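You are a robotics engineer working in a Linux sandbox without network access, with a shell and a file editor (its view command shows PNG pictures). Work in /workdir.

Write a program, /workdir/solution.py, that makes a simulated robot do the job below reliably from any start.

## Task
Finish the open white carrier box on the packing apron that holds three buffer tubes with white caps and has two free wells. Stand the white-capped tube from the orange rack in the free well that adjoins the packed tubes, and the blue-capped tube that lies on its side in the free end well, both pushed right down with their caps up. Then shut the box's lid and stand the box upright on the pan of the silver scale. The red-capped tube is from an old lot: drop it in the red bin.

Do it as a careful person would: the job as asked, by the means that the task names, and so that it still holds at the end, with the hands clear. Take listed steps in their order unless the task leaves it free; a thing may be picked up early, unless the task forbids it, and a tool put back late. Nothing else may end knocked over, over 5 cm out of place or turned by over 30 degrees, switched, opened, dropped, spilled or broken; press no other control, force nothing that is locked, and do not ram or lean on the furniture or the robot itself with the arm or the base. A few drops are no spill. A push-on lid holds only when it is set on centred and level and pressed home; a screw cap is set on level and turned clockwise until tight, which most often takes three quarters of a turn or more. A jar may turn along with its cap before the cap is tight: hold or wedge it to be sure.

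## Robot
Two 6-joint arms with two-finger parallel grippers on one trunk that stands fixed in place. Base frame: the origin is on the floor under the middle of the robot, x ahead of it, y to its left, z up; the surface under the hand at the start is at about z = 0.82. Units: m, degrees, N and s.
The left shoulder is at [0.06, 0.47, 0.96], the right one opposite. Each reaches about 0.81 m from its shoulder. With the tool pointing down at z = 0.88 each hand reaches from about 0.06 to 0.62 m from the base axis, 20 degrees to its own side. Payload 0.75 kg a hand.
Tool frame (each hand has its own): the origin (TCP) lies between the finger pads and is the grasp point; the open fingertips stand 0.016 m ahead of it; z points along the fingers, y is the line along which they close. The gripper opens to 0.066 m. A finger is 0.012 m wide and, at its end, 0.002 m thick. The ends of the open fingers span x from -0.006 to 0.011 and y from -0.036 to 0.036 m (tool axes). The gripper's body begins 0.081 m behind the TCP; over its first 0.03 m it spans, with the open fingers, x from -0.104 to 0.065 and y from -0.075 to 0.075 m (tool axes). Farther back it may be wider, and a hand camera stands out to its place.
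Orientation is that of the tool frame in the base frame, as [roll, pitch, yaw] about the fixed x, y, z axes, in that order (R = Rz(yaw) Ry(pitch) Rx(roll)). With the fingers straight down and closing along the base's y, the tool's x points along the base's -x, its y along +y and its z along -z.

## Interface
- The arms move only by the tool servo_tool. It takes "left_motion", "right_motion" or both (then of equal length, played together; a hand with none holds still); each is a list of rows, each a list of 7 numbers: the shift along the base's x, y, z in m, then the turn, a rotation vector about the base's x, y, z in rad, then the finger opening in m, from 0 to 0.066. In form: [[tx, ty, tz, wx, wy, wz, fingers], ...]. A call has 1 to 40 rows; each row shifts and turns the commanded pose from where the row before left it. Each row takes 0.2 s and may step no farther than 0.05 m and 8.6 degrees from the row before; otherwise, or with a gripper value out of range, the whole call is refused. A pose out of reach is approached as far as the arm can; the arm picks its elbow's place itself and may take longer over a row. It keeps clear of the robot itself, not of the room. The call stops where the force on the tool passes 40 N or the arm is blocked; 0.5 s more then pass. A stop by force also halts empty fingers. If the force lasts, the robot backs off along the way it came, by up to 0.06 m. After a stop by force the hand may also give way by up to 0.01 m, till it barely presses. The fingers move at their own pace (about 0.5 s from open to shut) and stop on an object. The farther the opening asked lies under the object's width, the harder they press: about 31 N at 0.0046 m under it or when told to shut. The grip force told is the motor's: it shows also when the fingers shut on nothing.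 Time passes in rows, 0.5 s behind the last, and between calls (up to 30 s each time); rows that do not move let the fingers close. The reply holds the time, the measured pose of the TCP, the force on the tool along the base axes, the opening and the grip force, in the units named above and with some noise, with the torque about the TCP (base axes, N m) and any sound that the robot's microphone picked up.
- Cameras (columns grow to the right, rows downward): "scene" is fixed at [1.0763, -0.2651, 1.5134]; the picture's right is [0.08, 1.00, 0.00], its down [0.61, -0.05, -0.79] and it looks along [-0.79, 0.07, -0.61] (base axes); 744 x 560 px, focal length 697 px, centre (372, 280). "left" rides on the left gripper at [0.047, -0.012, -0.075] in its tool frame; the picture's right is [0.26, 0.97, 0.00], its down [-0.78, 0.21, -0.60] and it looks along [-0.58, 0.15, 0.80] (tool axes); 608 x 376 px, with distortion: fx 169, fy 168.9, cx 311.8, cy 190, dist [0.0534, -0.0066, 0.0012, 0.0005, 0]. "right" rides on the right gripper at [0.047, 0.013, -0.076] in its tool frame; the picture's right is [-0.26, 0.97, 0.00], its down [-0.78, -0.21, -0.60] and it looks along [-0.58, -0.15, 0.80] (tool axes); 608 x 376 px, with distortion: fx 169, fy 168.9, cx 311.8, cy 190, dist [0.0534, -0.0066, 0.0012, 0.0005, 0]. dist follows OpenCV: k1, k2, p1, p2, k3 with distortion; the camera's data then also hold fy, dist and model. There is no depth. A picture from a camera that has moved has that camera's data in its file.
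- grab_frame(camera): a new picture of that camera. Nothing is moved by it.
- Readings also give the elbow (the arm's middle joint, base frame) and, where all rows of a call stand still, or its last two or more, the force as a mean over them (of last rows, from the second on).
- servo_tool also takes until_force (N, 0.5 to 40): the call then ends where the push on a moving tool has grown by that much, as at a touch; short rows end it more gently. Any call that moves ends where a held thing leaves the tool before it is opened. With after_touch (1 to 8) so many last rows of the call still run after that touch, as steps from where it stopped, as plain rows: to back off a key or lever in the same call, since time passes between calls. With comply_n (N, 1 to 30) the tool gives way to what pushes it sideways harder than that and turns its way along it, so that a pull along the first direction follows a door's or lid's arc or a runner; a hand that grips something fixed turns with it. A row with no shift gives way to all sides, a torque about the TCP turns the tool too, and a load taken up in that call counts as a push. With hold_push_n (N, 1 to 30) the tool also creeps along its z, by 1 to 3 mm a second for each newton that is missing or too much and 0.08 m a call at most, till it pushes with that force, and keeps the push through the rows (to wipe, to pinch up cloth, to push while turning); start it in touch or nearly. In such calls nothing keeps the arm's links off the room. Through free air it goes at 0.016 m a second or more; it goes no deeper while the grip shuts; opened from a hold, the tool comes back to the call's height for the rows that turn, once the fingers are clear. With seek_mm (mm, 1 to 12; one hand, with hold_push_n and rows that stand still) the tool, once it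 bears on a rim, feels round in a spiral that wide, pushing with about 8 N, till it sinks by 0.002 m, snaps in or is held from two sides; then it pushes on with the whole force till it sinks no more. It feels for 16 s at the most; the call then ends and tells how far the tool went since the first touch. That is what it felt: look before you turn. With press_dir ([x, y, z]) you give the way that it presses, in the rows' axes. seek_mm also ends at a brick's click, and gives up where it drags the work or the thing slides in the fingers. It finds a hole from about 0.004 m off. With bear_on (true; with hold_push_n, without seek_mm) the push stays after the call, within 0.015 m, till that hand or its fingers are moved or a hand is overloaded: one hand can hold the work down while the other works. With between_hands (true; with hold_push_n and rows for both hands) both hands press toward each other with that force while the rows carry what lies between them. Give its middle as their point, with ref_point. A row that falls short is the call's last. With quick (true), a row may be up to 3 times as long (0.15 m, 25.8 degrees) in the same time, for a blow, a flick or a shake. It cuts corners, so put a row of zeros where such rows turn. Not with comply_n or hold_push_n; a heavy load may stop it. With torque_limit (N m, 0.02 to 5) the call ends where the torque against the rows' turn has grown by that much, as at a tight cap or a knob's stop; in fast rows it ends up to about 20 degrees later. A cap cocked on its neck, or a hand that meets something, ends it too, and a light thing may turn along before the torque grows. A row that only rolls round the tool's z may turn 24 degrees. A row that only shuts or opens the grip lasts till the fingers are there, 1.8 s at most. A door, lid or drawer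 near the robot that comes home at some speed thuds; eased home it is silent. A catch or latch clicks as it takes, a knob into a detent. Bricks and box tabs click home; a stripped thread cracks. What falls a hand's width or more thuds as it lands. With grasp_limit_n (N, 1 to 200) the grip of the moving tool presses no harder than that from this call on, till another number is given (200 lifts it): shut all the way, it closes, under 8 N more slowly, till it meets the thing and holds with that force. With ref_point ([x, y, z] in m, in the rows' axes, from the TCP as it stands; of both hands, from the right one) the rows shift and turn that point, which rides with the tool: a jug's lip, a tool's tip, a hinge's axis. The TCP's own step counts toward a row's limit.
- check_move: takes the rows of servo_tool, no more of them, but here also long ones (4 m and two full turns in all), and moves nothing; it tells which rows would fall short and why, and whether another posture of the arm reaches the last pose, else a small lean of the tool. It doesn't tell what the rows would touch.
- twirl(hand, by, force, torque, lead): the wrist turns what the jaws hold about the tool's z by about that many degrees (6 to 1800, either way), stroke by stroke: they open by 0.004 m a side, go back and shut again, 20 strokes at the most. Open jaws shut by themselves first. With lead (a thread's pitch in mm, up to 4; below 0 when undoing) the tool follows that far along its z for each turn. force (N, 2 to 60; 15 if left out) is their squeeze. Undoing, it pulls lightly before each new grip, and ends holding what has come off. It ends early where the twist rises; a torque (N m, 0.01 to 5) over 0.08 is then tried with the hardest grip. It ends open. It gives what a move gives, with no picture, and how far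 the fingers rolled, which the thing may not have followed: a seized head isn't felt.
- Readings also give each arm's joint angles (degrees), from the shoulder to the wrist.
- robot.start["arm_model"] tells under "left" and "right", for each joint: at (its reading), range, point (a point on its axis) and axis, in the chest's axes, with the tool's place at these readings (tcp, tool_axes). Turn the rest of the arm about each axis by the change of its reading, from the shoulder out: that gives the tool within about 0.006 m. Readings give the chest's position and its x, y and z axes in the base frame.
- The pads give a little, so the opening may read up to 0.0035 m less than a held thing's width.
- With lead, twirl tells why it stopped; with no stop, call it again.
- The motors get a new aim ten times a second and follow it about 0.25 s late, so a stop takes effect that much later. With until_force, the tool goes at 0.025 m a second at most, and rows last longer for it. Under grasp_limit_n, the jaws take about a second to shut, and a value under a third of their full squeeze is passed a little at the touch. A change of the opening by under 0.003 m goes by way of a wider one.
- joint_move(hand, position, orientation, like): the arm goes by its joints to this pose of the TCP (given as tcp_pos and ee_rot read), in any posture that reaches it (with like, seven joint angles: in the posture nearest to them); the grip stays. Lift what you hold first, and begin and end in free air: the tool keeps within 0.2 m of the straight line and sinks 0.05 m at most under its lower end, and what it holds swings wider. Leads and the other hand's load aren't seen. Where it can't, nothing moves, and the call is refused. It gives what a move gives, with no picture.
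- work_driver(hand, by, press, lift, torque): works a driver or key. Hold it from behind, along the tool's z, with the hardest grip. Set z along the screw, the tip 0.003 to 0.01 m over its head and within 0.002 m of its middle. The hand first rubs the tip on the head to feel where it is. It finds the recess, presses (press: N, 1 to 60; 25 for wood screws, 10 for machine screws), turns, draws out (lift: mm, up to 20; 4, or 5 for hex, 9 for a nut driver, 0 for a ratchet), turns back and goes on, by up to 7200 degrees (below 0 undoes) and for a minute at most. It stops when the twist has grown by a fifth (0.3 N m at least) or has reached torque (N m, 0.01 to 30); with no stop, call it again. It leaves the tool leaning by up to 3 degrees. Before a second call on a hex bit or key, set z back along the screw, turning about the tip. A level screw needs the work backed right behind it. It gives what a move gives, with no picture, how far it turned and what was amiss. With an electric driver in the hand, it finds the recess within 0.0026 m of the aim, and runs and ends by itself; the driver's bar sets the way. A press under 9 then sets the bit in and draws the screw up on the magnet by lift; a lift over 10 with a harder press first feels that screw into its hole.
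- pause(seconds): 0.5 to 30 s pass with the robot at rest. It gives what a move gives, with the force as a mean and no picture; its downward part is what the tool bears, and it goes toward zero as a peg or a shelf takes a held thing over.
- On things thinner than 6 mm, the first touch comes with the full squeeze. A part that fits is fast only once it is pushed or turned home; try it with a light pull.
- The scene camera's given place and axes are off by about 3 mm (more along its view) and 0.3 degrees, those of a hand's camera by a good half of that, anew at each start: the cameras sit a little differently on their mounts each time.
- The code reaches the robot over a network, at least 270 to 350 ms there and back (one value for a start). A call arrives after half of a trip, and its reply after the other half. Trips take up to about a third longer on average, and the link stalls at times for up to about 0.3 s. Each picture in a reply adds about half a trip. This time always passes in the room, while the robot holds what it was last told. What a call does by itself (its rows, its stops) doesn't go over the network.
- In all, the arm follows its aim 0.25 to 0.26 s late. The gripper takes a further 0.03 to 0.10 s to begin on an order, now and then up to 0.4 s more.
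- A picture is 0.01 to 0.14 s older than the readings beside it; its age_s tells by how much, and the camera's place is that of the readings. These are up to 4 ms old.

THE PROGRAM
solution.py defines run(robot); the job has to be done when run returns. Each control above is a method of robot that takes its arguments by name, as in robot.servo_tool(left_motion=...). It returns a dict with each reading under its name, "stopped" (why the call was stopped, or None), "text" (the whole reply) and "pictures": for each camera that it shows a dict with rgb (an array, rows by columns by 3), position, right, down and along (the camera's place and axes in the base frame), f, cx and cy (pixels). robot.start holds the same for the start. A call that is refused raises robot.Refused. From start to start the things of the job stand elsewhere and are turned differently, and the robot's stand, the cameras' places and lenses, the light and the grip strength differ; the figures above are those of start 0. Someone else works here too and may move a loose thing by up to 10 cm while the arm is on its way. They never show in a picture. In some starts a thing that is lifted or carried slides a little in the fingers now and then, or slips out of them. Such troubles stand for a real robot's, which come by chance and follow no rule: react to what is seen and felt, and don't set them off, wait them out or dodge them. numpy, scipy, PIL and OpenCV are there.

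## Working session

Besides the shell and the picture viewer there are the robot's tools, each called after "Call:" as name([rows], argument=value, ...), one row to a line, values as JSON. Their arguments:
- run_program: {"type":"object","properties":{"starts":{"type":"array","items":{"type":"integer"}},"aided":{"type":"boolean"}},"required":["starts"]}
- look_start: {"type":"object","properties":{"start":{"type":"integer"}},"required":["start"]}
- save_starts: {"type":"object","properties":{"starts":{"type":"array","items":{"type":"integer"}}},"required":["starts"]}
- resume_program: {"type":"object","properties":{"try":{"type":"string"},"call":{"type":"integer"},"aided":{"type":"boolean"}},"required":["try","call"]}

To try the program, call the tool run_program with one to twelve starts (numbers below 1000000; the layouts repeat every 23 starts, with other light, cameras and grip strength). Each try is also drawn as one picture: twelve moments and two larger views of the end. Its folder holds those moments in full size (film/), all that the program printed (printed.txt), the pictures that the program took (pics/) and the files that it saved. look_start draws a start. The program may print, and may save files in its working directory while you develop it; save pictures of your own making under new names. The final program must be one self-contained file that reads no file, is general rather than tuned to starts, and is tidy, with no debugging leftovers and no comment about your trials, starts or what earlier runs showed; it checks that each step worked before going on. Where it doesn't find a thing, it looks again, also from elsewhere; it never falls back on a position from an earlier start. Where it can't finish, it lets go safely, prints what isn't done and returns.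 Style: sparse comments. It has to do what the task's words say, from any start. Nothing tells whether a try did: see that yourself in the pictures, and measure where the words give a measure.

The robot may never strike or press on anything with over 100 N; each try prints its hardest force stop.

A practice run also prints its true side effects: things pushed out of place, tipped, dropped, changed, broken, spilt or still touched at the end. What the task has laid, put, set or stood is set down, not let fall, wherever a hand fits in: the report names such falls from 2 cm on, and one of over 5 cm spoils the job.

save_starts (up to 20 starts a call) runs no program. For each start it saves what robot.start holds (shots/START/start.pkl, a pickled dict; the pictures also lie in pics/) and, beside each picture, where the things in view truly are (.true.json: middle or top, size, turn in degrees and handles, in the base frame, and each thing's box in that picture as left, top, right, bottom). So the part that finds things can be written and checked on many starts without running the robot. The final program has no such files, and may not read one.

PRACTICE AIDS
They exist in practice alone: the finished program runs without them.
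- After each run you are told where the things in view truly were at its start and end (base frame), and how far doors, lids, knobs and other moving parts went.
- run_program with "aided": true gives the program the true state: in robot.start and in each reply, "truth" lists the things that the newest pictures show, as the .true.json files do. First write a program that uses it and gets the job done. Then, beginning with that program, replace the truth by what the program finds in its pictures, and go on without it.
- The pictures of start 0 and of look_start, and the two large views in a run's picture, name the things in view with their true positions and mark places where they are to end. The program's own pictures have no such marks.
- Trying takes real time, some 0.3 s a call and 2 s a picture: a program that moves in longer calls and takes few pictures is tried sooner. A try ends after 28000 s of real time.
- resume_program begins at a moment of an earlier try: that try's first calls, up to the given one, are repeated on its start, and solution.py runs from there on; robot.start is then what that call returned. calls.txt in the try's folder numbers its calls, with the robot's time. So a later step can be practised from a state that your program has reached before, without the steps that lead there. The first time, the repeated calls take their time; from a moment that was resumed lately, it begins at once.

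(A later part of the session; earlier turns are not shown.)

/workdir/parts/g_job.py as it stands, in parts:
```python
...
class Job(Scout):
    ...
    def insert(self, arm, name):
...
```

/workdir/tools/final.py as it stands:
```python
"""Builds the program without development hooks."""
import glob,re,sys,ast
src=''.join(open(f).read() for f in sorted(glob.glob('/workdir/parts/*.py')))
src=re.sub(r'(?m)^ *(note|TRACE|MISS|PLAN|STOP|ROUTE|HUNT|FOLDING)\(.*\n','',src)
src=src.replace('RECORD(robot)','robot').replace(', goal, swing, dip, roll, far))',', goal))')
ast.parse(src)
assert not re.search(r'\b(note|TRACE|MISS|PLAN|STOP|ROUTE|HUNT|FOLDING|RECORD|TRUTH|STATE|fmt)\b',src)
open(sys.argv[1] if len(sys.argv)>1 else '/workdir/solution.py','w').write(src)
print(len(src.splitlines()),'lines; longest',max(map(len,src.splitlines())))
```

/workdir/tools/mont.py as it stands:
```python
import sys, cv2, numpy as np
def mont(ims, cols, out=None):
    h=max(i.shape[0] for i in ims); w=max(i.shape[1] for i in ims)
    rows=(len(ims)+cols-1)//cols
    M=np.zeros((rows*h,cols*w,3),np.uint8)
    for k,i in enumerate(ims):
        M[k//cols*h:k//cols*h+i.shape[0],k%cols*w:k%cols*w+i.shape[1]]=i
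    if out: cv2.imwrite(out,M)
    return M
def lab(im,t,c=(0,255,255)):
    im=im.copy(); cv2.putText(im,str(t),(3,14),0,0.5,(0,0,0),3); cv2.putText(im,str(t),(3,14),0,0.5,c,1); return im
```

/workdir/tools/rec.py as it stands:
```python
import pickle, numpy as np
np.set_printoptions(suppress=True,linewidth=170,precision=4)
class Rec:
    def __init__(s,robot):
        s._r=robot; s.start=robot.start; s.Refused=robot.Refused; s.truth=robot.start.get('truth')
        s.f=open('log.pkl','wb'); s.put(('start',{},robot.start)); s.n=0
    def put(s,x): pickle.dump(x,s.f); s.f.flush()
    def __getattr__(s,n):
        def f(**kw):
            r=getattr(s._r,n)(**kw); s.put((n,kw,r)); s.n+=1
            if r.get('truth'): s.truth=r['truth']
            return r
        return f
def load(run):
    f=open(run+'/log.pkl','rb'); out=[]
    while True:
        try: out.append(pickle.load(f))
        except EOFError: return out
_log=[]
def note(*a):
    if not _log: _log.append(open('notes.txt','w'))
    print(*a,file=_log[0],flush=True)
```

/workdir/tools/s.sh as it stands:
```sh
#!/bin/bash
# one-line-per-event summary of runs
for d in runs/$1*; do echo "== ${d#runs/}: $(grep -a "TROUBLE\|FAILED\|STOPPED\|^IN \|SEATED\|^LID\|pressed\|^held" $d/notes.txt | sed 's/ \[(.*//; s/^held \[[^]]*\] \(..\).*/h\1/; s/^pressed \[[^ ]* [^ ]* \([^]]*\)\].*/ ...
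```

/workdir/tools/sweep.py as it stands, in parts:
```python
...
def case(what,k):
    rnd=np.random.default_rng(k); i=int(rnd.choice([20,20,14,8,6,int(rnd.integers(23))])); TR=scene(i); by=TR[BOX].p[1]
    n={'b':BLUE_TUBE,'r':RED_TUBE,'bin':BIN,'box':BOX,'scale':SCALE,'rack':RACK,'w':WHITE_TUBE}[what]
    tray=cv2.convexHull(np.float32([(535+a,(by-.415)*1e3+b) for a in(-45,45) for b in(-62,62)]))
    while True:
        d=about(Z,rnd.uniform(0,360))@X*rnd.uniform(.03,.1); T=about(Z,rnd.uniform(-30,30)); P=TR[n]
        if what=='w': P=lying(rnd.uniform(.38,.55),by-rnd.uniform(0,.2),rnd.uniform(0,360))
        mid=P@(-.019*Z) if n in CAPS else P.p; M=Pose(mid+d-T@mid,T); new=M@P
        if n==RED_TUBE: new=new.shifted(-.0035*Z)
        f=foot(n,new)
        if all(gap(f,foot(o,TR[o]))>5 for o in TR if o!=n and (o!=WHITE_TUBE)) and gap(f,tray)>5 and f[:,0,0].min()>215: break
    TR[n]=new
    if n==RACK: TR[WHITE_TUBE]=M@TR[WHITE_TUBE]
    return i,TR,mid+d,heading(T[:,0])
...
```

Call:
run_program(starts=[250,227,121,123,129], aided=true)

```text
start 250: the program ran to its end; ended at 336 s after 141 calls; force stops 0; side effects: none; picture: runs/043_start250/film.png
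truly, at the start (base frame, m): packed small tube middle [0.636, 0.138, 0.846], turned -90.0 degrees; fourth well of the carrier box in dial pocket 3 top [0.4, 0.315, 0.822], turned -90.0 degrees; loose small tube middle [0.433, 0.177, 0.826], turned 0.0 degrees; last well of the carrier box in dial pocket 3 top [0.4, 0.3, 0.822], turned -90.0 degrees; box lid middle [0.417, 0.33, 0.883], turned to 120.0 degrees (shut 0.0, open 115.0); carrier box middle [0.4, 0.33, 0.845], turned -90.0 degrees; check scale pan top [0.368, 0.07, 0.838], turned -90.0 degrees; red-capped old-lot tube middle [0.53, -0.081, 0.83], turned -101.0 degrees; reject bin middle [0.303, -0.179, 0.855], turned 35.0 degrees; print button middle [0.513, -0.315, 0.9], slid to -0.0 (shut 0.0, open 0.004); label printer plug middle [0.602, -0.477, 0.872], turned -90.0 degrees; label printer cord middle [0.546, -0.422, 0.831]; packed small tube middle [0.4, 0.36, 0.845], turned -90.0 degrees; packed small tube middle [0.4, 0.345, 0.845], turned -53.0 degrees; packed small tube middle [0.4, 0.33, 0.845], turned -16.0 degrees; shipping carton left flap middle [0.462, -0.719, 0.904], turned to 7.0 degrees (shut -90.0, open 60.0)
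truly, at the end (base frame, m): packed small tube middle [0.402, 0.311, 0.845], turned -75.0 degrees; fourth well of the carrier box in dial pocket 3 top [0.401, 0.312, 0.822], turned -89.0 degrees; loose small tube middle [0.402, 0.296, 0.845], turned 158.0 degrees; last well of the carrier box in dial pocket 3 top [0.401, 0.297, 0.822], turned -89.0 degrees; box lid middle [0.418, 0.327, 0.883], turned to 120.1 degrees (shut 0.0, open 115.0); carrier box middle [0.401, 0.327, 0.845], turned -89.0 degrees; check scale pan top [0.368, 0.07, 0.838], turned -89.0 degrees; red-capped old-lot tube middle [0.53, -0.081, 0.83], turned -101.0 degrees; reject bin middle [0.303, -0.179, 0.855], turned 35.0 degrees; packed small tube middle [0.4, 0.357, 0.845], turned -89.0 degrees; packed small tube middle [0.401, 0.342, 0.845], turned -52.0 degrees; packed small tube middle [0.401, 0.327, 0.845], turned -15.0 degrees; print button middle [0.513, -0.315, 0.9], slid to -0.0 (shut 0.0, open 0.004); shipping carton front flap middle [0.415, -0.797, 0.909], turned to 6.0 degrees (shut -90.0, open 60.0); label printer cord middle [0.546, -0.422, 0.831]; label printer plug middle [0.602, -0.477, 0.872], turned -90.0 degrees
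truly, parts that move: box lid turns from 0 (shut) to 115 (open) degrees: 120 at the start, 120 to 120.1 on the way, 120.1 at the end; print button slides from 0 (shut) to 4 (open) mm: -0 at the start, -0 to -0 on the way, -0 at the end; shipping carton left flap turns from -90 (shut) to 60 (open) degrees: 7 at the start, 7 to 7 on the way, 7 at the end; box lid turns from 0 (shut) to 115 (open) degrees: 120 at the start, 120 to 120 on the way, 120 at the end; box lid turns from 0 (shut) to 115 (open) degrees: 120 at the start, 120 to 120 on the way, 120 at the end; check button slides from 0 (shut) to 4 (open) mm: -0 at the start, -0 to -0 on the way, -0 at the end; check scale tare button slides from 0 (shut) to 2 (open) mm: -0 at the start, -0 to -0 on the way, -0 at the end; top drawer slides from 0 (shut) to 340 (open) mm: 0 at the start, 0 to 0 on the way, 0 at the end

start 227: the program crashed; ended at 54 s after 14 calls; force stops 0; side effects: none; picture: runs/043_start227/film.png
truly, at the start (base frame, m): packed small tube middle [0.636, 0.138, 0.846], turned -90.0 degrees; fourth well of the carrier box in dial pocket 3 top [0.4, 0.315, 0.822], turned -90.0 degrees; loose small tube middle [0.433, 0.177, 0.826], turned 0.0 degrees; last well of the carrier box in dial pocket 3 top [0.4, 0.3, 0.822], turned -90.0 degrees; box lid middle [0.417, 0.33, 0.883], turned to 120.0 degrees (shut 0.0, open 115.0); carrier box middle [0.4, 0.33, 0.845], turned -90.0 degrees; check scale pan top [0.368, 0.07, 0.838], turned -90.0 degrees; red-capped old-lot tube middle [0.53, -0.081, 0.83], turned -101.0 degrees; reject bin middle [0.303, -0.179, 0.855], turned 35.0 degrees; packed small tube middle [0.4, 0.36, 0.845], turned -90.0 degrees; packed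 small tube middle [0.4, 0.345, 0.845], turned -53.0 degrees; packed small tube middle [0.4, 0.33, 0.845], turned -16.0 degrees; check scale tare button middle [0.292, 0.025, 0.839], slid to -0.0 (shut 0.0, open 0.002); check scale middle [0.35, 0.07, 0.829], turned -90.0 degrees; box lid middle [0.567, 0.25, 0.889], turned to 120.0 degrees (shut 0.0, open 115.0); carrier box middle [0.55, 0.25, 0.851], turned -90.0 degrees
truly, at the end (base frame, m): packed small tube middle [0.636, 0.138, 0.846], turned -90.0 degrees; fourth well of the carrier box in dial pocket 3 top [0.4, 0.315, 0.822], turned -90.0 degrees; loose small tube middle [0.481, 0.135, 0.826], turned -144.0 degrees; last well of the carrier box in dial pocket 3 top [0.4, 0.3, 0.822], turned -90.0 degrees; box lid middle [0.417, 0.33, 0.883], turned to 120.0 degrees (shut 0.0, open 115.0); carrier box middle [0.4, 0.33, 0.845], turned -90.0 degrees; check scale pan top [0.368, 0.07, 0.838], turned -90.0 degrees; red-capped old-lot tube middle [0.53, -0.081, 0.83], turned -101.0 degrees; reject bin middle [0.303, -0.179, 0.855], turned 35.0 degrees; check scale middle [0.35, 0.07, 0.829], turned -90.0 degrees; carrier box middle [0.55, 0.25, 0.851], turned -90.0 degrees; packed small tube middle [0.4, 0.33, 0.845], turned -16.0 degrees; check scale tare button middle [0.292, 0.025, 0.839], slid to -0.0 (shut 0.0, open 0.002); tube rack middle [0.645, 0.085, 0.831], turned -94.0 degrees; carrier box middle [0.34, 0.17, 0.639], turned -89.0 degrees; steel tray middle [0.535, -0.085, 0.828], turned -95.0 degrees
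truly, parts that move: box lid turns from 0 (shut) to 115 (open) degrees: 120 at the start, 120 to 120 on the way, 120 at the end; check scale tare button slides from 0 (shut) to 2 (open) mm: -0 at the start, -0 to -0 on the way, -0 at the end; box lid turns from 0 (shut) to 115 (open) degrees: 120 at the start, 120 to 120 on the way, 120 at the end; box lid turns from 0 (shut) to 115 (open) degrees: 120 at the start, 120 to 120 on the way, 120 at the end; print button slides from 0 (shut) to 4 (open) mm: -0 at the start, -0 to -0 on the way, -0 at the end; shipping carton front flap turns from -90 (shut) to 60 (open) degrees: 6 at the start, 6 to 6 on the way, 6 at the end; top drawer slides from 0 (shut) to 340 (open) mm: 0 at the start, 0 to 0 on the way, 0 at the end; shipping carton left flap turns from -90 (shut) to 60 (open) degrees: 7 at the start, 7 to 7 on the way, 7 at the end
Traceback (most recent call last):
  File "solution.py", line 1983, in run
    displace(job,int(robot.start['pictures']['scene']['rgb'].sum())%2); job.lose(BLUE_TUBE)
    ~~~~~~~~^^^^^^^^^^^^^^^^^^^^^^^^^^^^^^^^^^^^^^^^^^^^^^^^^^^^^^^^^^
  File "solution.py", line 1976, in displace
    arm=job.pick(BLUE_TUBE); now=w.pose(BLUE_TUBE); m=now@(-.019*Z)
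  File "solution.py", line 1529, in pick
    self.check_on(arm, name, 0.22, ())
    ~~~~~~~~~~~~~^^^^^^^^^^^^^^^^^^^^^
  File "solution.py", line 1470, in check_on
    raise Lost(name)
<run_path>.Lost: the blue-capped tube is not where it was

start 121: the program ran to its end; ended at 372 s after 153 calls; force stops 0; side effects: none; picture: runs/043_start121/film.png
truly, at the start (base frame, m): packed small tube middle [0.636, -0.062, 0.846], turned -90.0 degrees; fourth well of the carrier box in dial pocket 3 top [0.4, 0.115, 0.822], turned -90.0 degrees; loose small tube middle [0.433, -0.023, 0.826], turned 0.0 degrees; last well of the carrier box in dial pocket 3 top [0.4, 0.1, 0.822], turned -90.0 degrees; box lid middle [0.417, 0.13, 0.883], turned to 120.0 degrees (shut 0.0, open 115.0); carrier box middle [0.4, 0.13, 0.845], turned -90.0 degrees; check scale pan top [0.368, -0.13, 0.838], turned -90.0 degrees; red-capped old-lot tube middle [0.53, -0.281, 0.83], turned -101.0 degrees; reject bin middle [0.301, -0.421, 0.855], turned 95.0 degrees; check scale tare button middle [0.292, -0.175, 0.839], slid to -0.0 (shut 0.0, open 0.002); check scale middle [0.35, -0.13, 0.829], turned -90.0 degrees; packed small tube middle [0.4, 0.13, 0.845], turned -16.0 degrees; packed small tube middle [0.4, 0.145, 0.845], turned -53.0 degrees; packed small tube middle [0.4, 0.16, 0.845], turned -90.0 degrees; steel tray middle [0.535, -0.285, 0.828], turned -95.0 degrees; box lid middle [0.567, 0.05, 0.889], turned to 120.0 degrees (shut 0.0, open 115.0)
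truly, at the end (base frame, m): packed small tube middle [0.4, 0.11, 0.845], turned -107.0 degrees; fourth well of the carrier box in dial pocket 3 top [0.4, 0.111, 0.822], turned -90.0 degrees; loose small tube middle [0.4, 0.095, 0.845], turned 14.0 degrees; last well of the carrier box in dial pocket 3 top [0.399, 0.096, 0.822], turned -90.0 degrees; box lid middle [0.417, 0.126, 0.883], turned to 120.1 degrees (shut 0.0, open 115.0); carrier box middle [0.4, 0.126, 0.845], turned -90.0 degrees; check scale pan top [0.365, -0.13, 0.838], turned -89.0 degrees; red-capped old-lot tube middle [0.53, -0.281, 0.83], turned -101.0 degrees; reject bin middle [0.301, -0.421, 0.855], turned 95.0 degrees; print button middle [0.513, -0.515, 0.9], slid to -0.0 (shut 0.0, open 0.004); reset button middle [0.546, 0.577, 0.895], slid to -0.0 (shut 0.0, open 0.004); emergency stop button middle [0.55, 0.641, 0.916], slid to 0.0 (shut 0.0, open 0.007); check scale tare button middle [0.29, -0.177, 0.839], slid to -0.0 (shut 0.0, open 0.002); printer lid middle [0.591, -0.485, 0.902], turned to -0.0 degrees (shut 0.0, open 105.0); label printer middle [0.551, -0.485, 0.857], turned -90.0 degrees
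truly, parts that move: box lid turns from 0 (shut) to 115 (open) degrees: 120 at the start, 120 to 120 on the way, 120 at the end; check scale tare button slides from 0 (shut) to 2 (open) mm: -0 at the start, -0 to -0 on the way, -0 at the end; box lid turns from 0 (shut) to 115 (open) degrees: 120 at the start, 120 to 120 on the way, 120 at the end; print button slides from 0 (shut) to 4 (open) mm: -0 at the start, -0 to -0 on the way, -0 at the end; check button slides from 0 (shut) to 4 (open) mm: -0 at the start, -0 to -0 on the way, -0 at the end; top drawer slides from 0 (shut) to 340 (open) mm: 0 at the start, 0 to 0 on the way, 0 at the end; box lid turns from 0 (shut) to 115 (open) degrees: 120 at the start, 120 to 120.1 on the way, 120.1 at the end; reset button slides from 0 (shut) to 4 (open) mm: -0 at the start, -0 to -0 on the way, -0 at the end

start 123: the program ran to its end; ended at 298 s after 126 calls; force stops 0; side effects: none; picture: runs/043_start123/film.png
truly, at the start (base frame, m): packed small tube middle [0.636, -0.112, 0.846], turned -90.0 degrees; fourth well of the carrier box in dial pocket 3 top [0.4, 0.065, 0.822], turned -90.0 degrees; loose small tube middle [0.433, -0.073, 0.826], turned 0.0 degrees; last well of the carrier box in dial pocket 3 top [0.4, 0.05, 0.822], turned -90.0 degrees; box lid middle [0.417, 0.08, 0.883], turned to 120.0 degrees (shut 0.0, open 115.0); carrier box middle [0.4, 0.08, 0.845], turned -90.0 degrees; check scale pan top [0.368, -0.18, 0.838], turned -90.0 degrees; red-capped old-lot tube middle [0.53, -0.331, 0.83], turned -101.0 degrees; reject bin middle [0.283, -0.355, 0.855], turned -67.0 degrees; check scale tare button middle [0.292, -0.225, 0.839], slid to -0.0 (shut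 0.0, open 0.002); check scale middle [0.35, -0.18, 0.829], turned -90.0 degrees; packed small tube middle [0.4, 0.08, 0.845], turned -16.0 degrees; packed small tube middle [0.4, 0.095, 0.845], turned -53.0 degrees; packed small tube middle [0.4, 0.11, 0.845], turned -90.0 degrees; steel tray middle [0.535, -0.335, 0.828], turned -95.0 degrees; box lid middle [0.567, 0.0, 0.889], turned to 120.0 degrees (shut 0.0, open 115.0)
truly, at the end (base frame, m): packed small tube middle [0.401, 0.064, 0.845], turned -127.0 degrees; fourth well of the carrier box in dial pocket 3 top [0.4, 0.063, 0.822], turned -90.0 degrees; loose small tube middle [0.399, 0.047, 0.845], turned 45.0 degrees; last well of the carrier box in dial pocket 3 top [0.4, 0.048, 0.822], turned -90.0 degrees; box lid middle [0.417, 0.078, 0.883], turned to 120.1 degrees (shut 0.0, open 115.0); carrier box middle [0.4, 0.078, 0.845], turned -90.0 degrees; check scale pan top [0.368, -0.18, 0.838], turned -90.0 degrees; red-capped old-lot tube middle [0.53, -0.331, 0.83], turned -101.0 degrees; reject bin middle [0.283, -0.355, 0.855], turned -67.0 degrees; print button middle [0.513, -0.565, 0.9], slid to -0.0 (shut 0.0, open 0.004); check scale tare button middle [0.292, -0.225, 0.839], slid to -0.0 (shut 0.0, open 0.002); check button middle [0.546, 0.399, 0.895], slid to -0.0 (shut 0.0, open 0.004); emergency stop button middle [0.55, 0.591, 0.916], slid to 0.0 (shut 0.0, open 0.007); label printer middle [0.551, -0.535, 0.857], turned -90.0 degrees; printer lid middle [0.591, -0.535, 0.902], turned to -0.0 degrees (shut 0.0, open 105.0); check scale middle [0.35, -0.18, 0.829], turned -90.0 degrees
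truly, parts that move: box lid turns from 0 (shut) to 115 (open) degrees: 120 at the start, 120 to 120 on the way, 120 at the end; check scale tare button slides from 0 (shut) to 2 (open) mm: -0 at the start, -0 to -0 on the way, -0 at the end; box lid turns from 0 (shut) to 115 (open) degrees: 120 at the start, 120 to 120 on the way, 120 at the end; print button slides from 0 (shut) to 4 (open) mm: -0 at the start, -0 to -0 on the way, -0 at the end; top drawer slides from 0 (shut) to 340 (open) mm: 0 at the start, 0 to 0 on the way, 0 at the end; check button slides from 0 (shut) to 4 (open) mm: -0 at the start, -0 to -0 on the way, -0 at the end; box lid turns from 0 (shut) to 115 (open) degrees: 120 at the start, 120 to 120.1 on the way, 120.1 at the end; emergency stop button slides from 0 (shut) to 7 (open) mm: 0 at the start, 0 to 0 on the way, 0 at the end

start 129: the program ran to its end; ended at 280 s after 113 calls; force stops 0; side effects: none; picture: runs/043_start129/film.png
truly, at the start (base frame, m): packed small tube middle [0.636, -0.162, 0.846], turned -90.0 degrees; fourth well of the carrier box in dial pocket 3 top [0.4, 0.015, 0.822], turned -90.0 degrees; loose small tube middle [0.433, -0.123, 0.826], turned 0.0 degrees; last well of the carrier box in dial pocket 3 top [0.4, 0.0, 0.822], turned -90.0 degrees; box lid middle [0.417, 0.03, 0.883], turned to 120.0 degrees (shut 0.0, open 115.0); carrier box middle [0.4, 0.03, 0.845], turned -90.0 degrees; check scale pan top [0.368, -0.23, 0.838], turned -90.0 degrees; red-capped old-lot tube middle [0.53, -0.381, 0.83], turned -101.0 degrees; reject bin middle [0.288, -0.538, 0.855], turned 138.0 degrees; packed small tube middle [0.4, 0.03, 0.845], turned -16.0 degrees;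 packed small tube middle [0.4, 0.045, 0.845], turned -53.0 degrees; packed small tube middle [0.4, 0.06, 0.845], turned -90.0 degrees; check scale tare button middle [0.292, -0.275, 0.839], slid to -0.0 (shut 0.0, open 0.002); check scale middle [0.35, -0.23, 0.829], turned -90.0 degrees; box lid middle [0.567, -0.05, 0.889], turned to 120.0 degrees (shut 0.0, open 115.0); carrier box middle [0.55, -0.05, 0.851], turned -90.0 degrees
truly, at the end (base frame, m): packed small tube middle [0.401, 0.012, 0.845], turned -137.0 degrees; fourth well of the carrier box in dial pocket 3 top [0.4, 0.013, 0.822], turned -90.0 degrees; loose small tube middle [0.4, -0.001, 0.845], turned 15.0 degrees; last well of the carrier box in dial pocket 3 top [0.4, -0.002, 0.822], turned -90.0 degrees; box lid middle [0.417, 0.028, 0.883], turned to 120.1 degrees (shut 0.0, open 115.0); carrier box middle [0.4, 0.028, 0.845], turned -90.0 degrees; check scale pan top [0.368, -0.23, 0.838], turned -90.0 degrees; red-capped old-lot tube middle [0.53, -0.381, 0.83], turned -101.0 degrees; reject bin middle [0.288, -0.538, 0.855], turned 138.0 degrees; check scale tare button middle [0.292, -0.275, 0.839], slid to -0.0 (shut 0.0, open 0.002); emergency stop button middle [0.55, 0.541, 0.916], slid to 0.0 (shut 0.0, open 0.007); print button middle [0.513, -0.615, 0.9], slid to -0.0 (shut 0.0, open 0.004); reset button middle [0.546, 0.477, 0.895], slid to -0.0 (shut 0.0, open 0.004); check scale middle [0.35, -0.23, 0.829], turned -90.0 degrees; printer lid middle [0.591, -0.585, 0.902], turned to -0.0 degrees (shut 0.0, open 105.0); label printer middle [0.551, -0.585, 0.857], turned -90.0 degrees
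truly, parts that move: box lid turns from 0 (shut) to 115 (open) degrees: 120 at the start, 120 to 120 on the way, 120 at the end; check scale tare button slides from 0 (shut) to 2 (open) mm: -0 at the start, -0 to -0 on the way, -0 at the end; box lid turns from 0 (shut) to 115 (open) degrees: 120 at the start, 120 to 120 on the way, 120 at the end; box lid turns from 0 (shut) to 115 (open) degrees: 120 at the start, 120 to 120.1 on the way, 120.1 at the end; print button slides from 0 (shut) to 4 (open) mm: -0 at the start, -0 to -0 on the way, -0 at the end; emergency stop button slides from 0 (shut) to 7 (open) mm: 0 at the start, 0 to 0 on the way, 0 at the end; check button slides from 0 (shut) to 4 (open) mm: -0 at the start, -0 to -0 on the way, -0 at the end; printer lid turns from 0 (shut) to 105 (open) degrees: -0 at the start, -0 to -0 on the way, -0 at the end
```

```bash
cd /workdir && tools/s.sh 043; grep -a "DISPLACED\|PLAN take the blue\|gripped" runs/043_*/notes.txt | cut -c6-150; python - <<'EOF'
import sys; sys.path.insert(0,'/workdir/tools')
from rec import load
import numpy as np
L=load('/workdir/runs/043_start227')
for k,(n,kw,r) in enumerate(L):
    T=r.get('truth')
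    if T and k>7:
        T=T['things'] if isinstance(T,dict) else T
        print(k,n,r.get('time_s'),r.get('left_tcp_pos'),r.get('heard'),[(t.get('centre'),t.get('yaw')) for t in T if 'loose' in t['name']])
L=load('/workdir/runs/043_start121'); last=None
for k,(n,kw,r) in enumerate(L):
    T=r.get('truth')
    if T:
        T=T['things'] if isinstance(T,dict) else T
        s=[(t.get('top'),t.get('yaw')) for t in T if 'scale pan' in t['name']]
        if s and s!=last: print(k,n,r.get('right_tcp_pos'),r.get('right_grip_width'),s,[(t.get('centre'),t.get('yaw')) for t in T if 'loose' in t['name']]); last=s
EOF
for f in b2 r bin scale box; do grep -v "^[0-9]* ok.*\(insert:15\|put_in_bin:38\)" v/sw_$f.txt; done; pgrep -af sweep.py | tail -1
```

```text
== 043_start121: h74;h56;in1;S0.79 tint 0.04 proud 0.8;h72;TROUBLE Unreachable('no way to put the blue-capped tube in') 99;h64;in1;S0.46 tint 0.45 proud 0.3
== 043_start123: h76;h45;in1;S0.89 tint 0.02 proud 0.8;h65;in1;S0.53 tint 0.51 proud -2.2
== 043_start129: h75;h45;in1;S0.83 tint 0.03 proud 1.7;h60;in1;S0.48 tint 0.45 proud -0.3
== 043_start227: 
== 043_start250: h64;h36;in1;S0.88 tint 0.02 proud 0.8;h74;in1;S0.58 tint 0.48 proud 1.0
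043_start121/notes.txt:PLAN take the blue-capped tube 1.00 ['right', 'h96 l14', '', '', 0.03]
043_start121/notes.txt:gripped 0.011 [1.9 0.2 12.1]
043_start121/notes.txt:DISPLACED [ 0.45   -0.062   0.8258] -22
043_start121/notes.txt:gripped 0.0115 [3.7 1.0 11.2]
043_start121/notes.txt:PLAN take the blue-capped tube 7.24 ['right', 'h74 l15', '', '', 0.02]
043_start121/notes.txt:gripped 0.0089 [-16.9 -2.2 8.3]
043_start121/notes.txt:PLAN take the blue-capped tube 0.07 ['left', 'h0 l24', '', '', 0.03]
043_start121/notes.txt:gripped 0.0114 [1.5 -2.9 14.0]
043_start123/notes.txt:PLAN take the blue-capped tube 1.23 ['right', 'h96 l14', '', '', 0.03]
043_start123/notes.txt:gripped 0.0111 [2.3 -1.8 11.9]
043_start123/notes.txt:DISPLACED [ 0.444  -0.114   0.8258] -1
043_start123/notes.txt:gripped 0.0112 [3.4 -0.1 11.5]
043_start123/notes.txt:PLAN take the blue-capped tube 0.13 ['right', 'h97 l24', '', '', 0.03]
043_start123/notes.txt:gripped 0.0115 [1.8 -1.0 12.2]
043_start129/notes.txt:PLAN take the blue-capped tube 1.05 ['right', 'h97 l14', '', '', 0.03]
043_start129/notes.txt:gripped 0.0112 [1.4 -1.0 12.8]
043_start129/notes.txt:DISPLACED [ 0.444  -0.173   0.8258] 16
043_start129/notes.txt:gripped 0.0113 [2.6 0.9 10.5]
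043_start129/notes.txt:PLAN take the blue-capped tube 0.43 ['right', 'h115 l28', '', '', 0.03]
043_start129/notes.txt:gripped 0.0113 [2.4 -0.1 13.2]
043_start227/notes.txt:PLAN take the blue-capped tube 4.17 ['left', 'h97 l14', '', '', 0.03]
043_start250/notes.txt:PLAN take the blue-capped tube 0.27 ['left', 'h57 l24', '', '', 0.03]
043_start250/notes.txt:gripped 0.0116 [2.9 -1.2 12.5]
043_start250/notes.txt:DISPLACED [0.466  0.143  0.8258] 9
043_start250/notes.txt:gripped 0.0116 [3.2 0.9 11.7]
043_start250/notes.txt:PLAN take the blue-capped tube 1.85 ['left', 'h66 l14', '', '', 0.03]
043_start250/notes.txt:gripped 0.0115 [3.4 -1.6 12.5]
8 grab_frame None None None [([0.433, 0.177, 0.826], 0.0)]
9 servo_tool 42.5 [0.4179, 0.1752, 0.8995] None [([0.433, 0.177, 0.826], 0.0)]
10 grab_frame None None None [([0.433, 0.177, 0.826], 0.0)]
11 servo_tool 50.0 [0.4436, 0.1402, 0.8949] None [([0.433, 0.177, 0.826], 0.0)]
12 grab_frame None None None [([0.433, 0.177, 0.826], 0.0)]
13 servo_tool 53.3 [0.4381, 0.1454, 0.8593] None [([0.481, 0.135, 0.826], -144.0)]
14 grab_frame None None None [([0.481, 0.135, 0.826], -144.0)]
0 start [0.3075, -0.1767, 1.0768] 0.0659 [([0.368, -0.13, 0.838], -90.0)] [([0.433, -0.023, 0.826], 0.0)]
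25 servo_tool [0.4476, -0.0887, 0.836] 0.0202 [([0.365, -0.13, 0.838], -89.0)] [([0.453, -0.061, 0.826], -22.0)]
r {'ok': 60, 'downs0': 58, 'downs1': 2}
bin {'ok': 50, 'downs0': 50}
scale {'ok': 30, 'downs0': 30}
box {'ok': 30, 'downs0': 29, 'downs1': 1}
```

```bash
cd /workdir && pkill -f "tools/sweep.py"; sleep 1; grep -c . v/sw_b2.txt; grep -v "^[0-9]* ok.*insert:15" v/sw_b2.txt; tail -1 v/sw_b2.txt | cut -c1-30; true
```

```text
16
324 ok   by 0.33 [0.463 0.083]
```

```bash
cd /workdir && sed -i 's/T=about(Z,rnd.uniform(-30,30))/T=about(Z,rnd.uniform(-1,1)*(180 if what in ("b","r","bin","w") else float(os.environ.get("YAW",30))))/' tools/sweep.py && export OMP_NUM_THREADS=1 && (timeout 560 python tools/sweep.py b 400:700 > v/sw_b3.txt 2>&1 &) ; timeout 330 python tools/sweep.py r 130 > v/sw_r.txt 2>&1; timeout 220 python tools/sweep.py bin 100 > v/sw_bin.txt 2>&1; sleep 10; for f in b3 r bin; do echo "-- $f: last $(tail -1 v/sw_$f.txt | cut -c1-60)"; grep -v "^[0-9]* ok.*\(insert:15\|put_in_bin:38\)" v/sw_$f.txt; done
```

```text
-- b3: last 460 ok   by 0.33 [0.47 0.11] 3 take blue 5.2l; !insert:158>c
-- r: last r {'ok': 130, 'downs0': 128, 'downs1': 2}
r {'ok': 130, 'downs0': 128, 'downs1': 2}
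-- bin: last bin {'ok': 100, 'downs0': 100}
bin {'ok': 100, 'downs0': 100}
```

```bash
cd /workdir && pgrep -af sweep.py; wc -l v/sw_b3.txt; awk '{print $1}' v/sw_b3.txt | paste -sd' '; grep -o "take blue [0-9.]*" v/sw_b3.txt | awk '{print $3}' | sort -n | tail -5; export OMP_NUM_THREADS=1 OPENBLAS_NUM_THREADS=1; python -X importtime -c "pass" 2>/dev/null; time python -m cProfile -s cumtime tools/sweep.py b 461,462,463,464 2>&1 | head -32 | cut -c1-220
```

```text
2701 timeout 560 python tools/sweep.py b 400:700
24 v/sw_b3.txt
401 403 405 406 407 408 409 411 415 421 422 424 427 428 431 433 437 439 440 444 447 451 452 460
6.9
7.6
7.6
9.4
11.0
461 ok   by 0.08 [ 0.404 -0.065] -14 take blue 0.6r; put blue in 0.1; watch box 0.8
462 ok   by 0.13 [ 0.379 -0.002] 172 take blue 2.8l; put blue in 0.9; watch box 0.5
463 ok   by 0.13 [0.421 0.025] 164 take blue 2.0l; put blue in 0.3; watch box 0.5
464 ok   by 0.08 [ 0.335 -0.055] -118 take blue 0.1l; put blue in 0.0; watch box 0.7
b {'ok': 4, 'downs0': 4}
         14356743 function calls (14257448 primitive calls) in 16.397 seconds

   Ordered by: cumulative time

   ncalls  tottime  percall  cumtime  percall filename:lineno(function)
    392/1    0.005    0.000   16.398   16.398 {built-in method builtins.exec}
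        1    0.000    0.000   16.398   16.398 sweep.py:1(<module>)
        4    0.000    0.000   16.080    4.020 <string>:39(dry)
        4    0.000    0.000   15.115    3.779 g_job.py:438(achieve)
        4    0.000    0.000   15.115    3.779 g_job.py:223(pack)
     4075    0.013    0.000   10.896    0.003 e_rig.py:131(cost)
        4    0.000    0.000    7.490    1.873 g_job.py:73(pick)
     5051    0.015    0.000    7.235    0.001 c_arm.py:147(joints)
        4    0.012    0.003    7.007    1.752 g_job.py:60(plan_pick)
     4771    0.052    0.000    6.186    0.001 c_arm.py:50(solve)
        4    0.002    0.000    6.142    1.535 g_job.py:157(insert)
     3081    0.020    0.000    5.956    0.002 e_rig.py:126(room)
     3642    0.417    0.000    5.722    0.002 c_arm.py:38(inverse)
    54429    2.405    0.000    4.663    0.000 c_arm.py:22(links)
        4    0.005    0.001    4.350    1.088 g_job.py:130(post_watcher)
     6162    2.362    0.000    4.030    0.001 e_rig.py:109(distance)
       29    0.001    0.000    3.672    0.127 g_job.py:119(ways_in)
      377    0.001    0.000    3.630    0.010 g_job.py:124(cost)
4143/3012    0.002    0.000    3.630    0.001 {built-in method builtins.max}
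     1508    0.003    0.000    3.628    0.002 g_job.py:126(<genexpr>)
       33    0.000    0.000    3.140    0.095 g_job.py:52(onward_cost)
       20    0.000    0.000    2.575    0.129 e_rig.py:149(travel)
real	0m16.543s
user	0m16.233s
sys	0m0.116s
```

```bash
cd /workdir && export OMP_NUM_THREADS=1 OPENBLAS_NUM_THREADS=1; (python tools/sweep.py b 700:900 > v/sw_b4.txt 2>&1 &); while pgrep -f "sweep.py b 400" >/dev/null; do sleep 5; done; python tools/sweep.py b 900:1020 > v/sw_b5.txt 2>&1; while pgrep -f "python.*sweep.py b 700" >/dev/null; do sleep 5; done; echo done
```

```text
Still running in the background as job /tmp/bash_jobs.1000/51413c353c97 (pid 2758).
```

```bash
cd /workdir && kill -- -$(cat /tmp/bash_jobs.1000/51413c353c97/pid) 2>/dev/null; ps aux | grep "[s]weep.py" | cut -c1-200; for f in b3 b4 b5; do echo "-- $f: last $(tail -1 v/sw_$f.txt | cut -c1-70)"; grep -v "^[0-9]* ok.*\(insert:15\|put_in_bin:38\)" v/sw_$f.txt; done
```

```text
-- b3: last 564 ok   by 0.08 [ 0.379 -0.081] -46 take blue 5.2r; !insert:158>cheap
-- b4: last 863 ok   by 0.13 [0.497 0.049] -130 take blue 8.1l; !insert:158>cheape
-- b5: last 978 ok   by 0.08 [ 0.493 -0.126] -50 take blue 5.2r; !insert:158>cheap
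```

```bash
cd /workdir && python tools/final.py && cp solution.py v/sol_044.py && cp -r parts v/parts_044 && diff v/sol_040.py solution.py; grep -n "open(\|pickle\|import \|print(\|#" solution.py | grep -v "# -----"; python -m pyflakes solution.py 2>&1 | head
```

```text
1897 lines; longest 119
1127,1128c1127,1130
<     def cost(self, arm, goal, distance, tips, gap):
<         """How awkward a pose is, with the fingers wanted a gap away from everything but the bench."""
---
>     def cost(self, arm, goal, distance, tips, gap, approach=None):
>         """How awkward a pose is, with the fingers wanted a gap away from everything but the bench.
> 
>         The pose that it is approached from, given as a shift, must be in reach too."""
1130c1132
<         if q is None:
---
>         if q is None or (approach is not None and arm.joints(goal.shifted(approach)) is None):
1494,1496c1496,1499
<             distance, tips, onward = self.surroundings(arm, [name]), finger_points(0.028), {}
<             for cost, lean, R, point in self.grasps(name):
<                 cost += self.cost(arm, holding(R, tube @ point, GRIP), distance, tips, 0.004)
---
>             distance, onward = self.surroundings(arm, [name]), {}
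>             for (cost, lean, R, point), (opening, cramped) in product(self.grasps(name), ((0.028, 0), (0.02, 1))):
>                 goal, back = holding(R, tube @ point, GRIP), unit(Z - R[:, 2])
>                 cost += cramped + self.cost(arm, goal, distance, finger_points(opening), 0.004, 0.06 * back)
1500c1503
<                     options.append((cost + onward[lean], arm, R, point))
---
>                     options.append((cost + onward[lean], arm, R, point, back, opening))
1504c1507
<         arm, R, point = self.plan_pick(name)
---
>         arm, R, point, back, opening = self.plan_pick(name)
1507c1510
<         lying, back = planned.R[2, 2] < 0.7, unit(Z - R[:, 2])
---
>         lying = planned.R[2, 2] < 0.7
1517c1520
<             arm.move(at(way), 0.01, opening=0.028)
---
>             arm.move(at(way), 0.01, opening=opening)
1523c1526
<             arm.grip(0.028)
---
>             arm.grip(opening)
1743c1746
<         options = []
---
>         box, options = self.world.pose(BOX), []
1748c1751,1752
<                 cost = self.cost(arm, self.world.pose(BOX) @ grasp, distance, finger_points(0.04), 0.003)
---
>                 back = unit(0.4 * Z - grasp.R[:, 2])
>                 cost = self.cost(arm, box @ grasp, distance, finger_points(0.04), 0.003, box.R @ back * 0.075)
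1751,1752c1755,1756
<                     options.append((cost + onward + (lean / 60) ** 2, arm, grasp))
<         arm, grasp = cheapest(options, "carry the box", 20)
---
>                     options.append((cost + onward + (lean / 60) ** 2, arm, grasp, back))
>         arm, grasp, back = cheapest(options, "carry the box", 20)
1754d1757
<         back = unit(0.4 * Z - grasp.R[:, 2])
1799,1800c1802,1803
<             twist = abs(goal.yaw % 360 - 180)
<             options.append((self.cost(arm, goal, distance, tips, 0.003) + lean / 50 + twist / 360, goal))
---
>             awkward = lean / 50 + abs(goal.yaw % 360 - 180) / 360
>             options.append((self.cost(arm, goal, distance, tips, 0.003, 0.065 * Z) + awkward, goal))
1842c1845
<                 options.append((self.cost(arm, goal, distance, tips, 0.025) + awkward, goal, pose))
---
>                 options.append((self.cost(arm, goal, distance, tips, 0.025, 0.025 * Z) + awkward, goal, pose))
2:from collections import namedtuple
3:from contextlib import suppress
4:from itertools import product
6:import cv2
7:import numpy as np
8:from scipy.spatial import cKDTree
9:from scipy.spatial.transform import Rotation
220:# An edge sample is a row: point, tangent, direction of its brighter side (or 0), channel, weight,
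221:# and the weight with which it is missed if the picture lacks it.
447:# The carrier's frame: origin under its middle, x toward the hinge, y toward the packed end.
531:# A tube's frame: origin in the middle of its cap, z away from its tip. The label's blue band goes only part way round.
581:# The scale's frame: x away from its display.
599:# The bin's frame: y away from its low end.
612:# Sections of a finger, from its tip back: the tool's z, the least and the greatest x, the thickness.
1005:NEAR_SIDE, HEADROOM = 0.51, 0.1  # beyond the near side stand fixtures that are not all known
1152:            arm.grip(arm.opening)  # shows whether a load has slipped out here
1191:# How a thing rests and how well its level is known; a spot on it, the cue (channel, size, contrast) that marks the
1192:# spot and the radius at which the cue has faded; from how far and how steeply to look; the merit that proves a find.
1422:                    self.need(BLUE_TUBE)  # in glare it would pass for the white one
1440:BESIDE = -0.025 * X  # from its well to where a held tube shows clear of the packed caps
1442:REGRASP = 5  # the cost of having to set a thing down and take it anew
1444:# A slanted tube dips a side of its tip into the well and slides home: the tip's offset along the well's diagonal
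1445:# and its height over the mouth (mm), and the share of the slant that is left.
1447:# Folding the lid with the fingers astride the box: the front fingertip's x and z in the box's frame (mm),
1448:# the hand's tilt over the box (degrees), the opening (mm), and the steps taken to get there.
1893:            print(f"Not done ({trouble}): {', '.join(step[0] for step in steps)}.")
python3.13: No module named pyflakes
```

Call:
run_program(starts=[273,132,133,134,136,137,138,139,140,141,143,296])

```text
start 273: the program ran to its end; ended at 424 s after 189 calls; force stops 0; side effects: none; picture: runs/044_start273/film.png
truly, at the start (base frame, m): packed small tube middle [0.636, 0.138, 0.846], turned -90.0 degrees; fourth well of the carrier box in dial pocket 3 top [0.4, 0.315, 0.822], turned -90.0 degrees; loose small tube middle [0.433, 0.177, 0.826], turned 0.0 degrees; last well of the carrier box in dial pocket 3 top [0.4, 0.3, 0.822], turned -90.0 degrees; box lid middle [0.417, 0.33, 0.883], turned to 120.0 degrees (shut 0.0, open 115.0); carrier box middle [0.4, 0.33, 0.845], turned -90.0 degrees; check scale pan top [0.368, 0.07, 0.838], turned -90.0 degrees; red-capped old-lot tube middle [0.53, -0.081, 0.83], turned -101.0 degrees; reject bin middle [0.303, -0.179, 0.855], turned 35.0 degrees; print button middle [0.513, -0.315, 0.9], slid to -0.0 (shut 0.0, open 0.004); label printer plug middle [0.602, -0.477, 0.872], turned -90.0 degrees; label printer cord middle [0.546, -0.422, 0.831]; shipping carton left flap middle [0.462, -0.719, 0.904], turned to 7.0 degrees (shut -90.0, open 60.0); printer lid middle [0.591, -0.285, 0.902], turned to -0.0 degrees (shut 0.0, open 105.0); label printer middle [0.551, -0.285, 0.857],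 turned -90.0 degrees; packed small tube middle [0.4, 0.36, 0.845], turned -90.0 degrees
truly, at the end (base frame, m): fourth well of the carrier box in dial pocket 3 top [0.369, 0.084, 0.84], turned 90.0 degrees; last well of the carrier box in dial pocket 3 top [0.369, 0.099, 0.84], turned 90.0 degrees; box lid middle [0.371, 0.069, 0.889], turned to -0.0 degrees (shut 0.0, open 115.0); carrier box middle [0.368, 0.069, 0.863], turned 90.0 degrees; check scale pan top [0.368, 0.07, 0.838], turned -90.0 degrees; reject bin middle [0.303, -0.179, 0.855], turned 35.0 degrees; shipping carton left flap middle [0.462, -0.719, 0.904], turned to 7.0 degrees (shut -90.0, open 60.0); print button middle [0.513, -0.315, 0.9], slid to -0.0 (shut 0.0, open 0.004); shipping carton front flap middle [0.415, -0.797, 0.909], turned to 6.0 degrees (shut -90.0, open 60.0); label printer cord middle [0.546, -0.422, 0.831]; label printer plug middle [0.602, -0.477, 0.872], turned -90.0 degrees
truly, parts that move: box lid turns from 0 (shut) to 115 (open) degrees: 120 at the start, -0 to 120.1 on the way, -0 at the end; print button slides from 0 (shut) to 4 (open) mm: -0 at the start, -0 to -0 on the way, -0 at the end; shipping carton left flap turns from -90 (shut) to 60 (open) degrees: 7 at the start, 7 to 7 on the way, 7 at the end; printer lid turns from 0 (shut) to 105 (open) degrees: -0 at the start, -0 to -0 on the way, -0 at the end; box lid turns from 0 (shut) to 115 (open) degrees: 120 at the start, 120 to 120 on the way, 120 at the end; box lid turns from 0 (shut) to 115 (open) degrees: 120 at the start, 120 to 120 on the way, 120 at the end; check scale tare button slides from 0 (shut) to 2 (open) mm: -0 at the start, -0 to -0 on the way, -0 at the end; top drawer slides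 from 0 (shut) to 340 (open) mm: 0 at the start, 0 to 0 on the way, 0 at the end

start 132: the program ran to its end; ended at 616 s after 232 calls; force stops 0; side effects: none; picture: runs/044_start132/film.png
truly, at the start (base frame, m): packed small tube middle [0.636, -0.112, 0.846], turned -90.0 degrees; fourth well of the carrier box in dial pocket 3 top [0.4, 0.065, 0.822], turned -90.0 degrees; loose small tube middle [0.433, -0.073, 0.826], turned 0.0 degrees; last well of the carrier box in dial pocket 3 top [0.4, 0.05, 0.822], turned -90.0 degrees; box lid middle [0.417, 0.08, 0.883], turned to 120.0 degrees (shut 0.0, open 115.0); carrier box middle [0.4, 0.08, 0.845], turned -90.0 degrees; check scale pan top [0.368, -0.18, 0.838], turned -90.0 degrees; red-capped old-lot tube middle [0.53, -0.331, 0.83], turned -101.0 degrees; reject bin middle [0.39, -0.412, 0.855], turned 176.0 degrees; packed small tube middle [0.4, 0.08, 0.845], turned -16.0 degrees; packed small tube middle [0.4, 0.095, 0.845], turned -53.0 degrees; packed small tube middle [0.4, 0.11, 0.845], turned -90.0 degrees; check scale tare button middle [0.292, -0.225, 0.839], slid to -0.0 (shut 0.0, open 0.002); check scale middle [0.35, -0.18, 0.829], turned -90.0 degrees; box lid middle [0.567, 0.0, 0.889], turned to 120.0 degrees (shut 0.0, open 115.0); carrier box middle [0.55, 0.0, 0.851], turned -90.0 degrees
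truly, at the end (base frame, m): fourth well of the carrier box in dial pocket 3 top [0.407, 0.061, 0.822], turned -90.0 degrees; last well of the carrier box in dial pocket 3 top [0.407, 0.046, 0.822], turned -90.0 degrees; box lid middle [0.405, 0.076, 0.871], turned to -0.0 degrees (shut 0.0, open 115.0); carrier box middle [0.407, 0.076, 0.845], turned -90.0 degrees; check scale pan top [0.368, -0.18, 0.838], turned -90.0 degrees; red-capped old-lot tube middle [0.53, -0.331, 0.83], turned -101.0 degrees; reject bin middle [0.39, -0.413, 0.855], turned 175.0 degrees; index button middle [0.546, 0.463, 0.895], slid to -0.0 (shut 0.0, open 0.004); reset button middle [0.546, 0.527, 0.895], slid to -0.0 (shut 0.0, open 0.004); emergency stop button middle [0.55, 0.591, 0.916], slid to 0.0 (shut 0.0, open 0.007); check button middle [0.546, 0.399, 0.895], slid to -0.0 (shut 0.0, open 0.004)
truly, parts that move: box lid turns from 0 (shut) to 115 (open) degrees: 120 at the start, 120 to 120.1 on the way, 120.1 at the end; check scale tare button slides from 0 (shut) to 2 (open) mm: -0 at the start, -0 to -0 on the way, -0 at the end; box lid turns from 0 (shut) to 115 (open) degrees: 120 at the start, 120 to 120 on the way, 120 at the end; check button slides from 0 (shut) to 4 (open) mm: -0 at the start, -0 to -0 on the way, -0 at the end; index button slides from 0 (shut) to 4 (open) mm: -0 at the start, -0 to -0 on the way, -0 at the end; box lid turns from 0 (shut) to 115 (open) degrees: 120 at the start, -0 to 120.1 on the way, -0 at the end; reset button slides from 0 (shut) to 4 (open) mm: -0 at the start, -0 to -0 on the way, -0 at the end; emergency stop button slides from 0 (shut) to 7 (open) mm: 0 at the start, 0 to 0 on the way, 0 at the end
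Not done (the box is not where it was): stand the box on the scale.
Not done (no clear way for the right arm): drop the red-capped tube in the bin.

start 133: the program ran to its end; ended at 386 s after 166 calls; force stops 0; side effects: none; picture: runs/044_start133/film.png
truly, at the start (base frame, m): packed small tube middle [0.636, -0.062, 0.846], turned -90.0 degrees; fourth well of the carrier box in dial pocket 3 top [0.4, 0.115, 0.822], turned -90.0 degrees; loose small tube middle [0.433, -0.023, 0.826], turned 0.0 degrees; last well of the carrier box in dial pocket 3 top [0.4, 0.1, 0.822], turned -90.0 degrees; box lid middle [0.417, 0.13, 0.883], turned to 120.0 degrees (shut 0.0, open 115.0); carrier box middle [0.4, 0.13, 0.845], turned -90.0 degrees; check scale pan top [0.368, -0.13, 0.838], turned -90.0 degrees; red-capped old-lot tube middle [0.53, -0.281, 0.83], turned -101.0 degrees; reject bin middle [0.366, -0.355, 0.855], turned 143.0 degrees; check scale tare button middle [0.292, -0.175, 0.839], slid to -0.0 (shut 0.0, open 0.002); check scale middle [0.35, -0.13, 0.829], turned -90.0 degrees; packed small tube middle [0.4, 0.13, 0.845], turned -16.0 degrees; packed small tube middle [0.4, 0.145, 0.845], turned -53.0 degrees; packed small tube middle [0.4, 0.16, 0.845], turned -90.0 degrees; box lid middle [0.567, 0.05, 0.889], turned to 120.0 degrees (shut 0.0, open 115.0); carrier box middle [0.55, 0.05, 0.851], turned -90.0 degrees
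truly, at the end (base frame, m): fourth well of the carrier box in dial pocket 3 top [0.37, -0.147, 0.84], turned -81.0 degrees; last well of the carrier box in dial pocket 3 top [0.372, -0.161, 0.84], turned -81.0 degrees; box lid middle [0.365, -0.132, 0.889], turned to -0.0 degrees (shut 0.0, open 115.0); carrier box middle [0.368, -0.132, 0.863], turned -81.0 degrees; check scale pan top [0.368, -0.13, 0.838], turned -90.0 degrees; red-capped old-lot tube middle [0.381, -0.392, 0.83], turned -47.0 degrees; reject bin middle [0.366, -0.355, 0.855], turned 143.0 degrees; print button middle [0.513, -0.515, 0.9], slid to -0.0 (shut 0.0, open 0.004); check scale tare button middle [0.292, -0.175, 0.839], slid to -0.0 (shut 0.0, open 0.002); printer lid middle [0.591, -0.485, 0.902], turned to -0.0 degrees (shut 0.0, open 105.0); label printer middle [0.551, -0.485, 0.857], turned -90.0 degrees
truly, parts that move: box lid turns from 0 (shut) to 115 (open) degrees: 120 at the start, 120 to 120 on the way, 120 at the end; check scale tare button slides from 0 (shut) to 2 (open) mm: -0 at the start, -0 to -0 on the way, -0 at the end; box lid turns from 0 (shut) to 115 (open) degrees: 120 at the start, 120 to 120 on the way, 120 at the end; print button slides from 0 (shut) to 4 (open) mm: -0 at the start, -0 to -0 on the way, -0 at the end; top drawer slides from 0 (shut) to 340 (open) mm: 0 at the start, 0 to 0 on the way, 0 at the end; box lid turns from 0 (shut) to 115 (open) degrees: 120 at the start, -0 to 120 on the way, -0 at the end; reset button slides from 0 (shut) to 4 (open) mm: -0 at the start, -0 to -0 on the way, -0 at the end; emergency stop button slides from 0 (shut) to 7 (open) mm: 0 at the start, 0 to 0 on the way, 0 at the end

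start 134: the program ran to its end; ended at 402 s after 171 calls; force stops 0; side effects: none; picture: runs/044_start134/film.png
truly, at the start (base frame, m): packed small tube middle [0.636, -0.112, 0.846], turned -90.0 degrees; fourth well of the carrier box in dial pocket 3 top [0.4, 0.065, 0.822], turned -90.0 degrees; loose small tube middle [0.433, -0.073, 0.826], turned 0.0 degrees; last well of the carrier box in dial pocket 3 top [0.4, 0.05, 0.822], turned -90.0 degrees; box lid middle [0.417, 0.08, 0.883], turned to 120.0 degrees (shut 0.0, open 115.0); carrier box middle [0.4, 0.08, 0.845], turned -90.0 degrees; check scale pan top [0.368, -0.18, 0.838], turned -90.0 degrees; red-capped old-lot tube middle [0.53, -0.331, 0.83], turned -101.0 degrees; reject bin middle [0.346, -0.411, 0.855], turned -79.0 degrees; check scale tare button middle [0.292, -0.225, 0.839], slid to -0.0 (shut 0.0, open 0.002); check scale middle [0.35, -0.18, 0.829], turned -90.0 degrees; packed small tube middle [0.4, 0.08, 0.845], turned -16.0 degrees; packed small tube middle [0.4, 0.095, 0.845], turned -53.0 degrees; packed small tube middle [0.4, 0.11, 0.845], turned -90.0 degrees; box lid middle [0.567, 0.0, 0.889], turned to 120.0 degrees (shut 0.0, open 115.0); carrier box middle [0.55, 0.0, 0.851], turned -90.0 degrees
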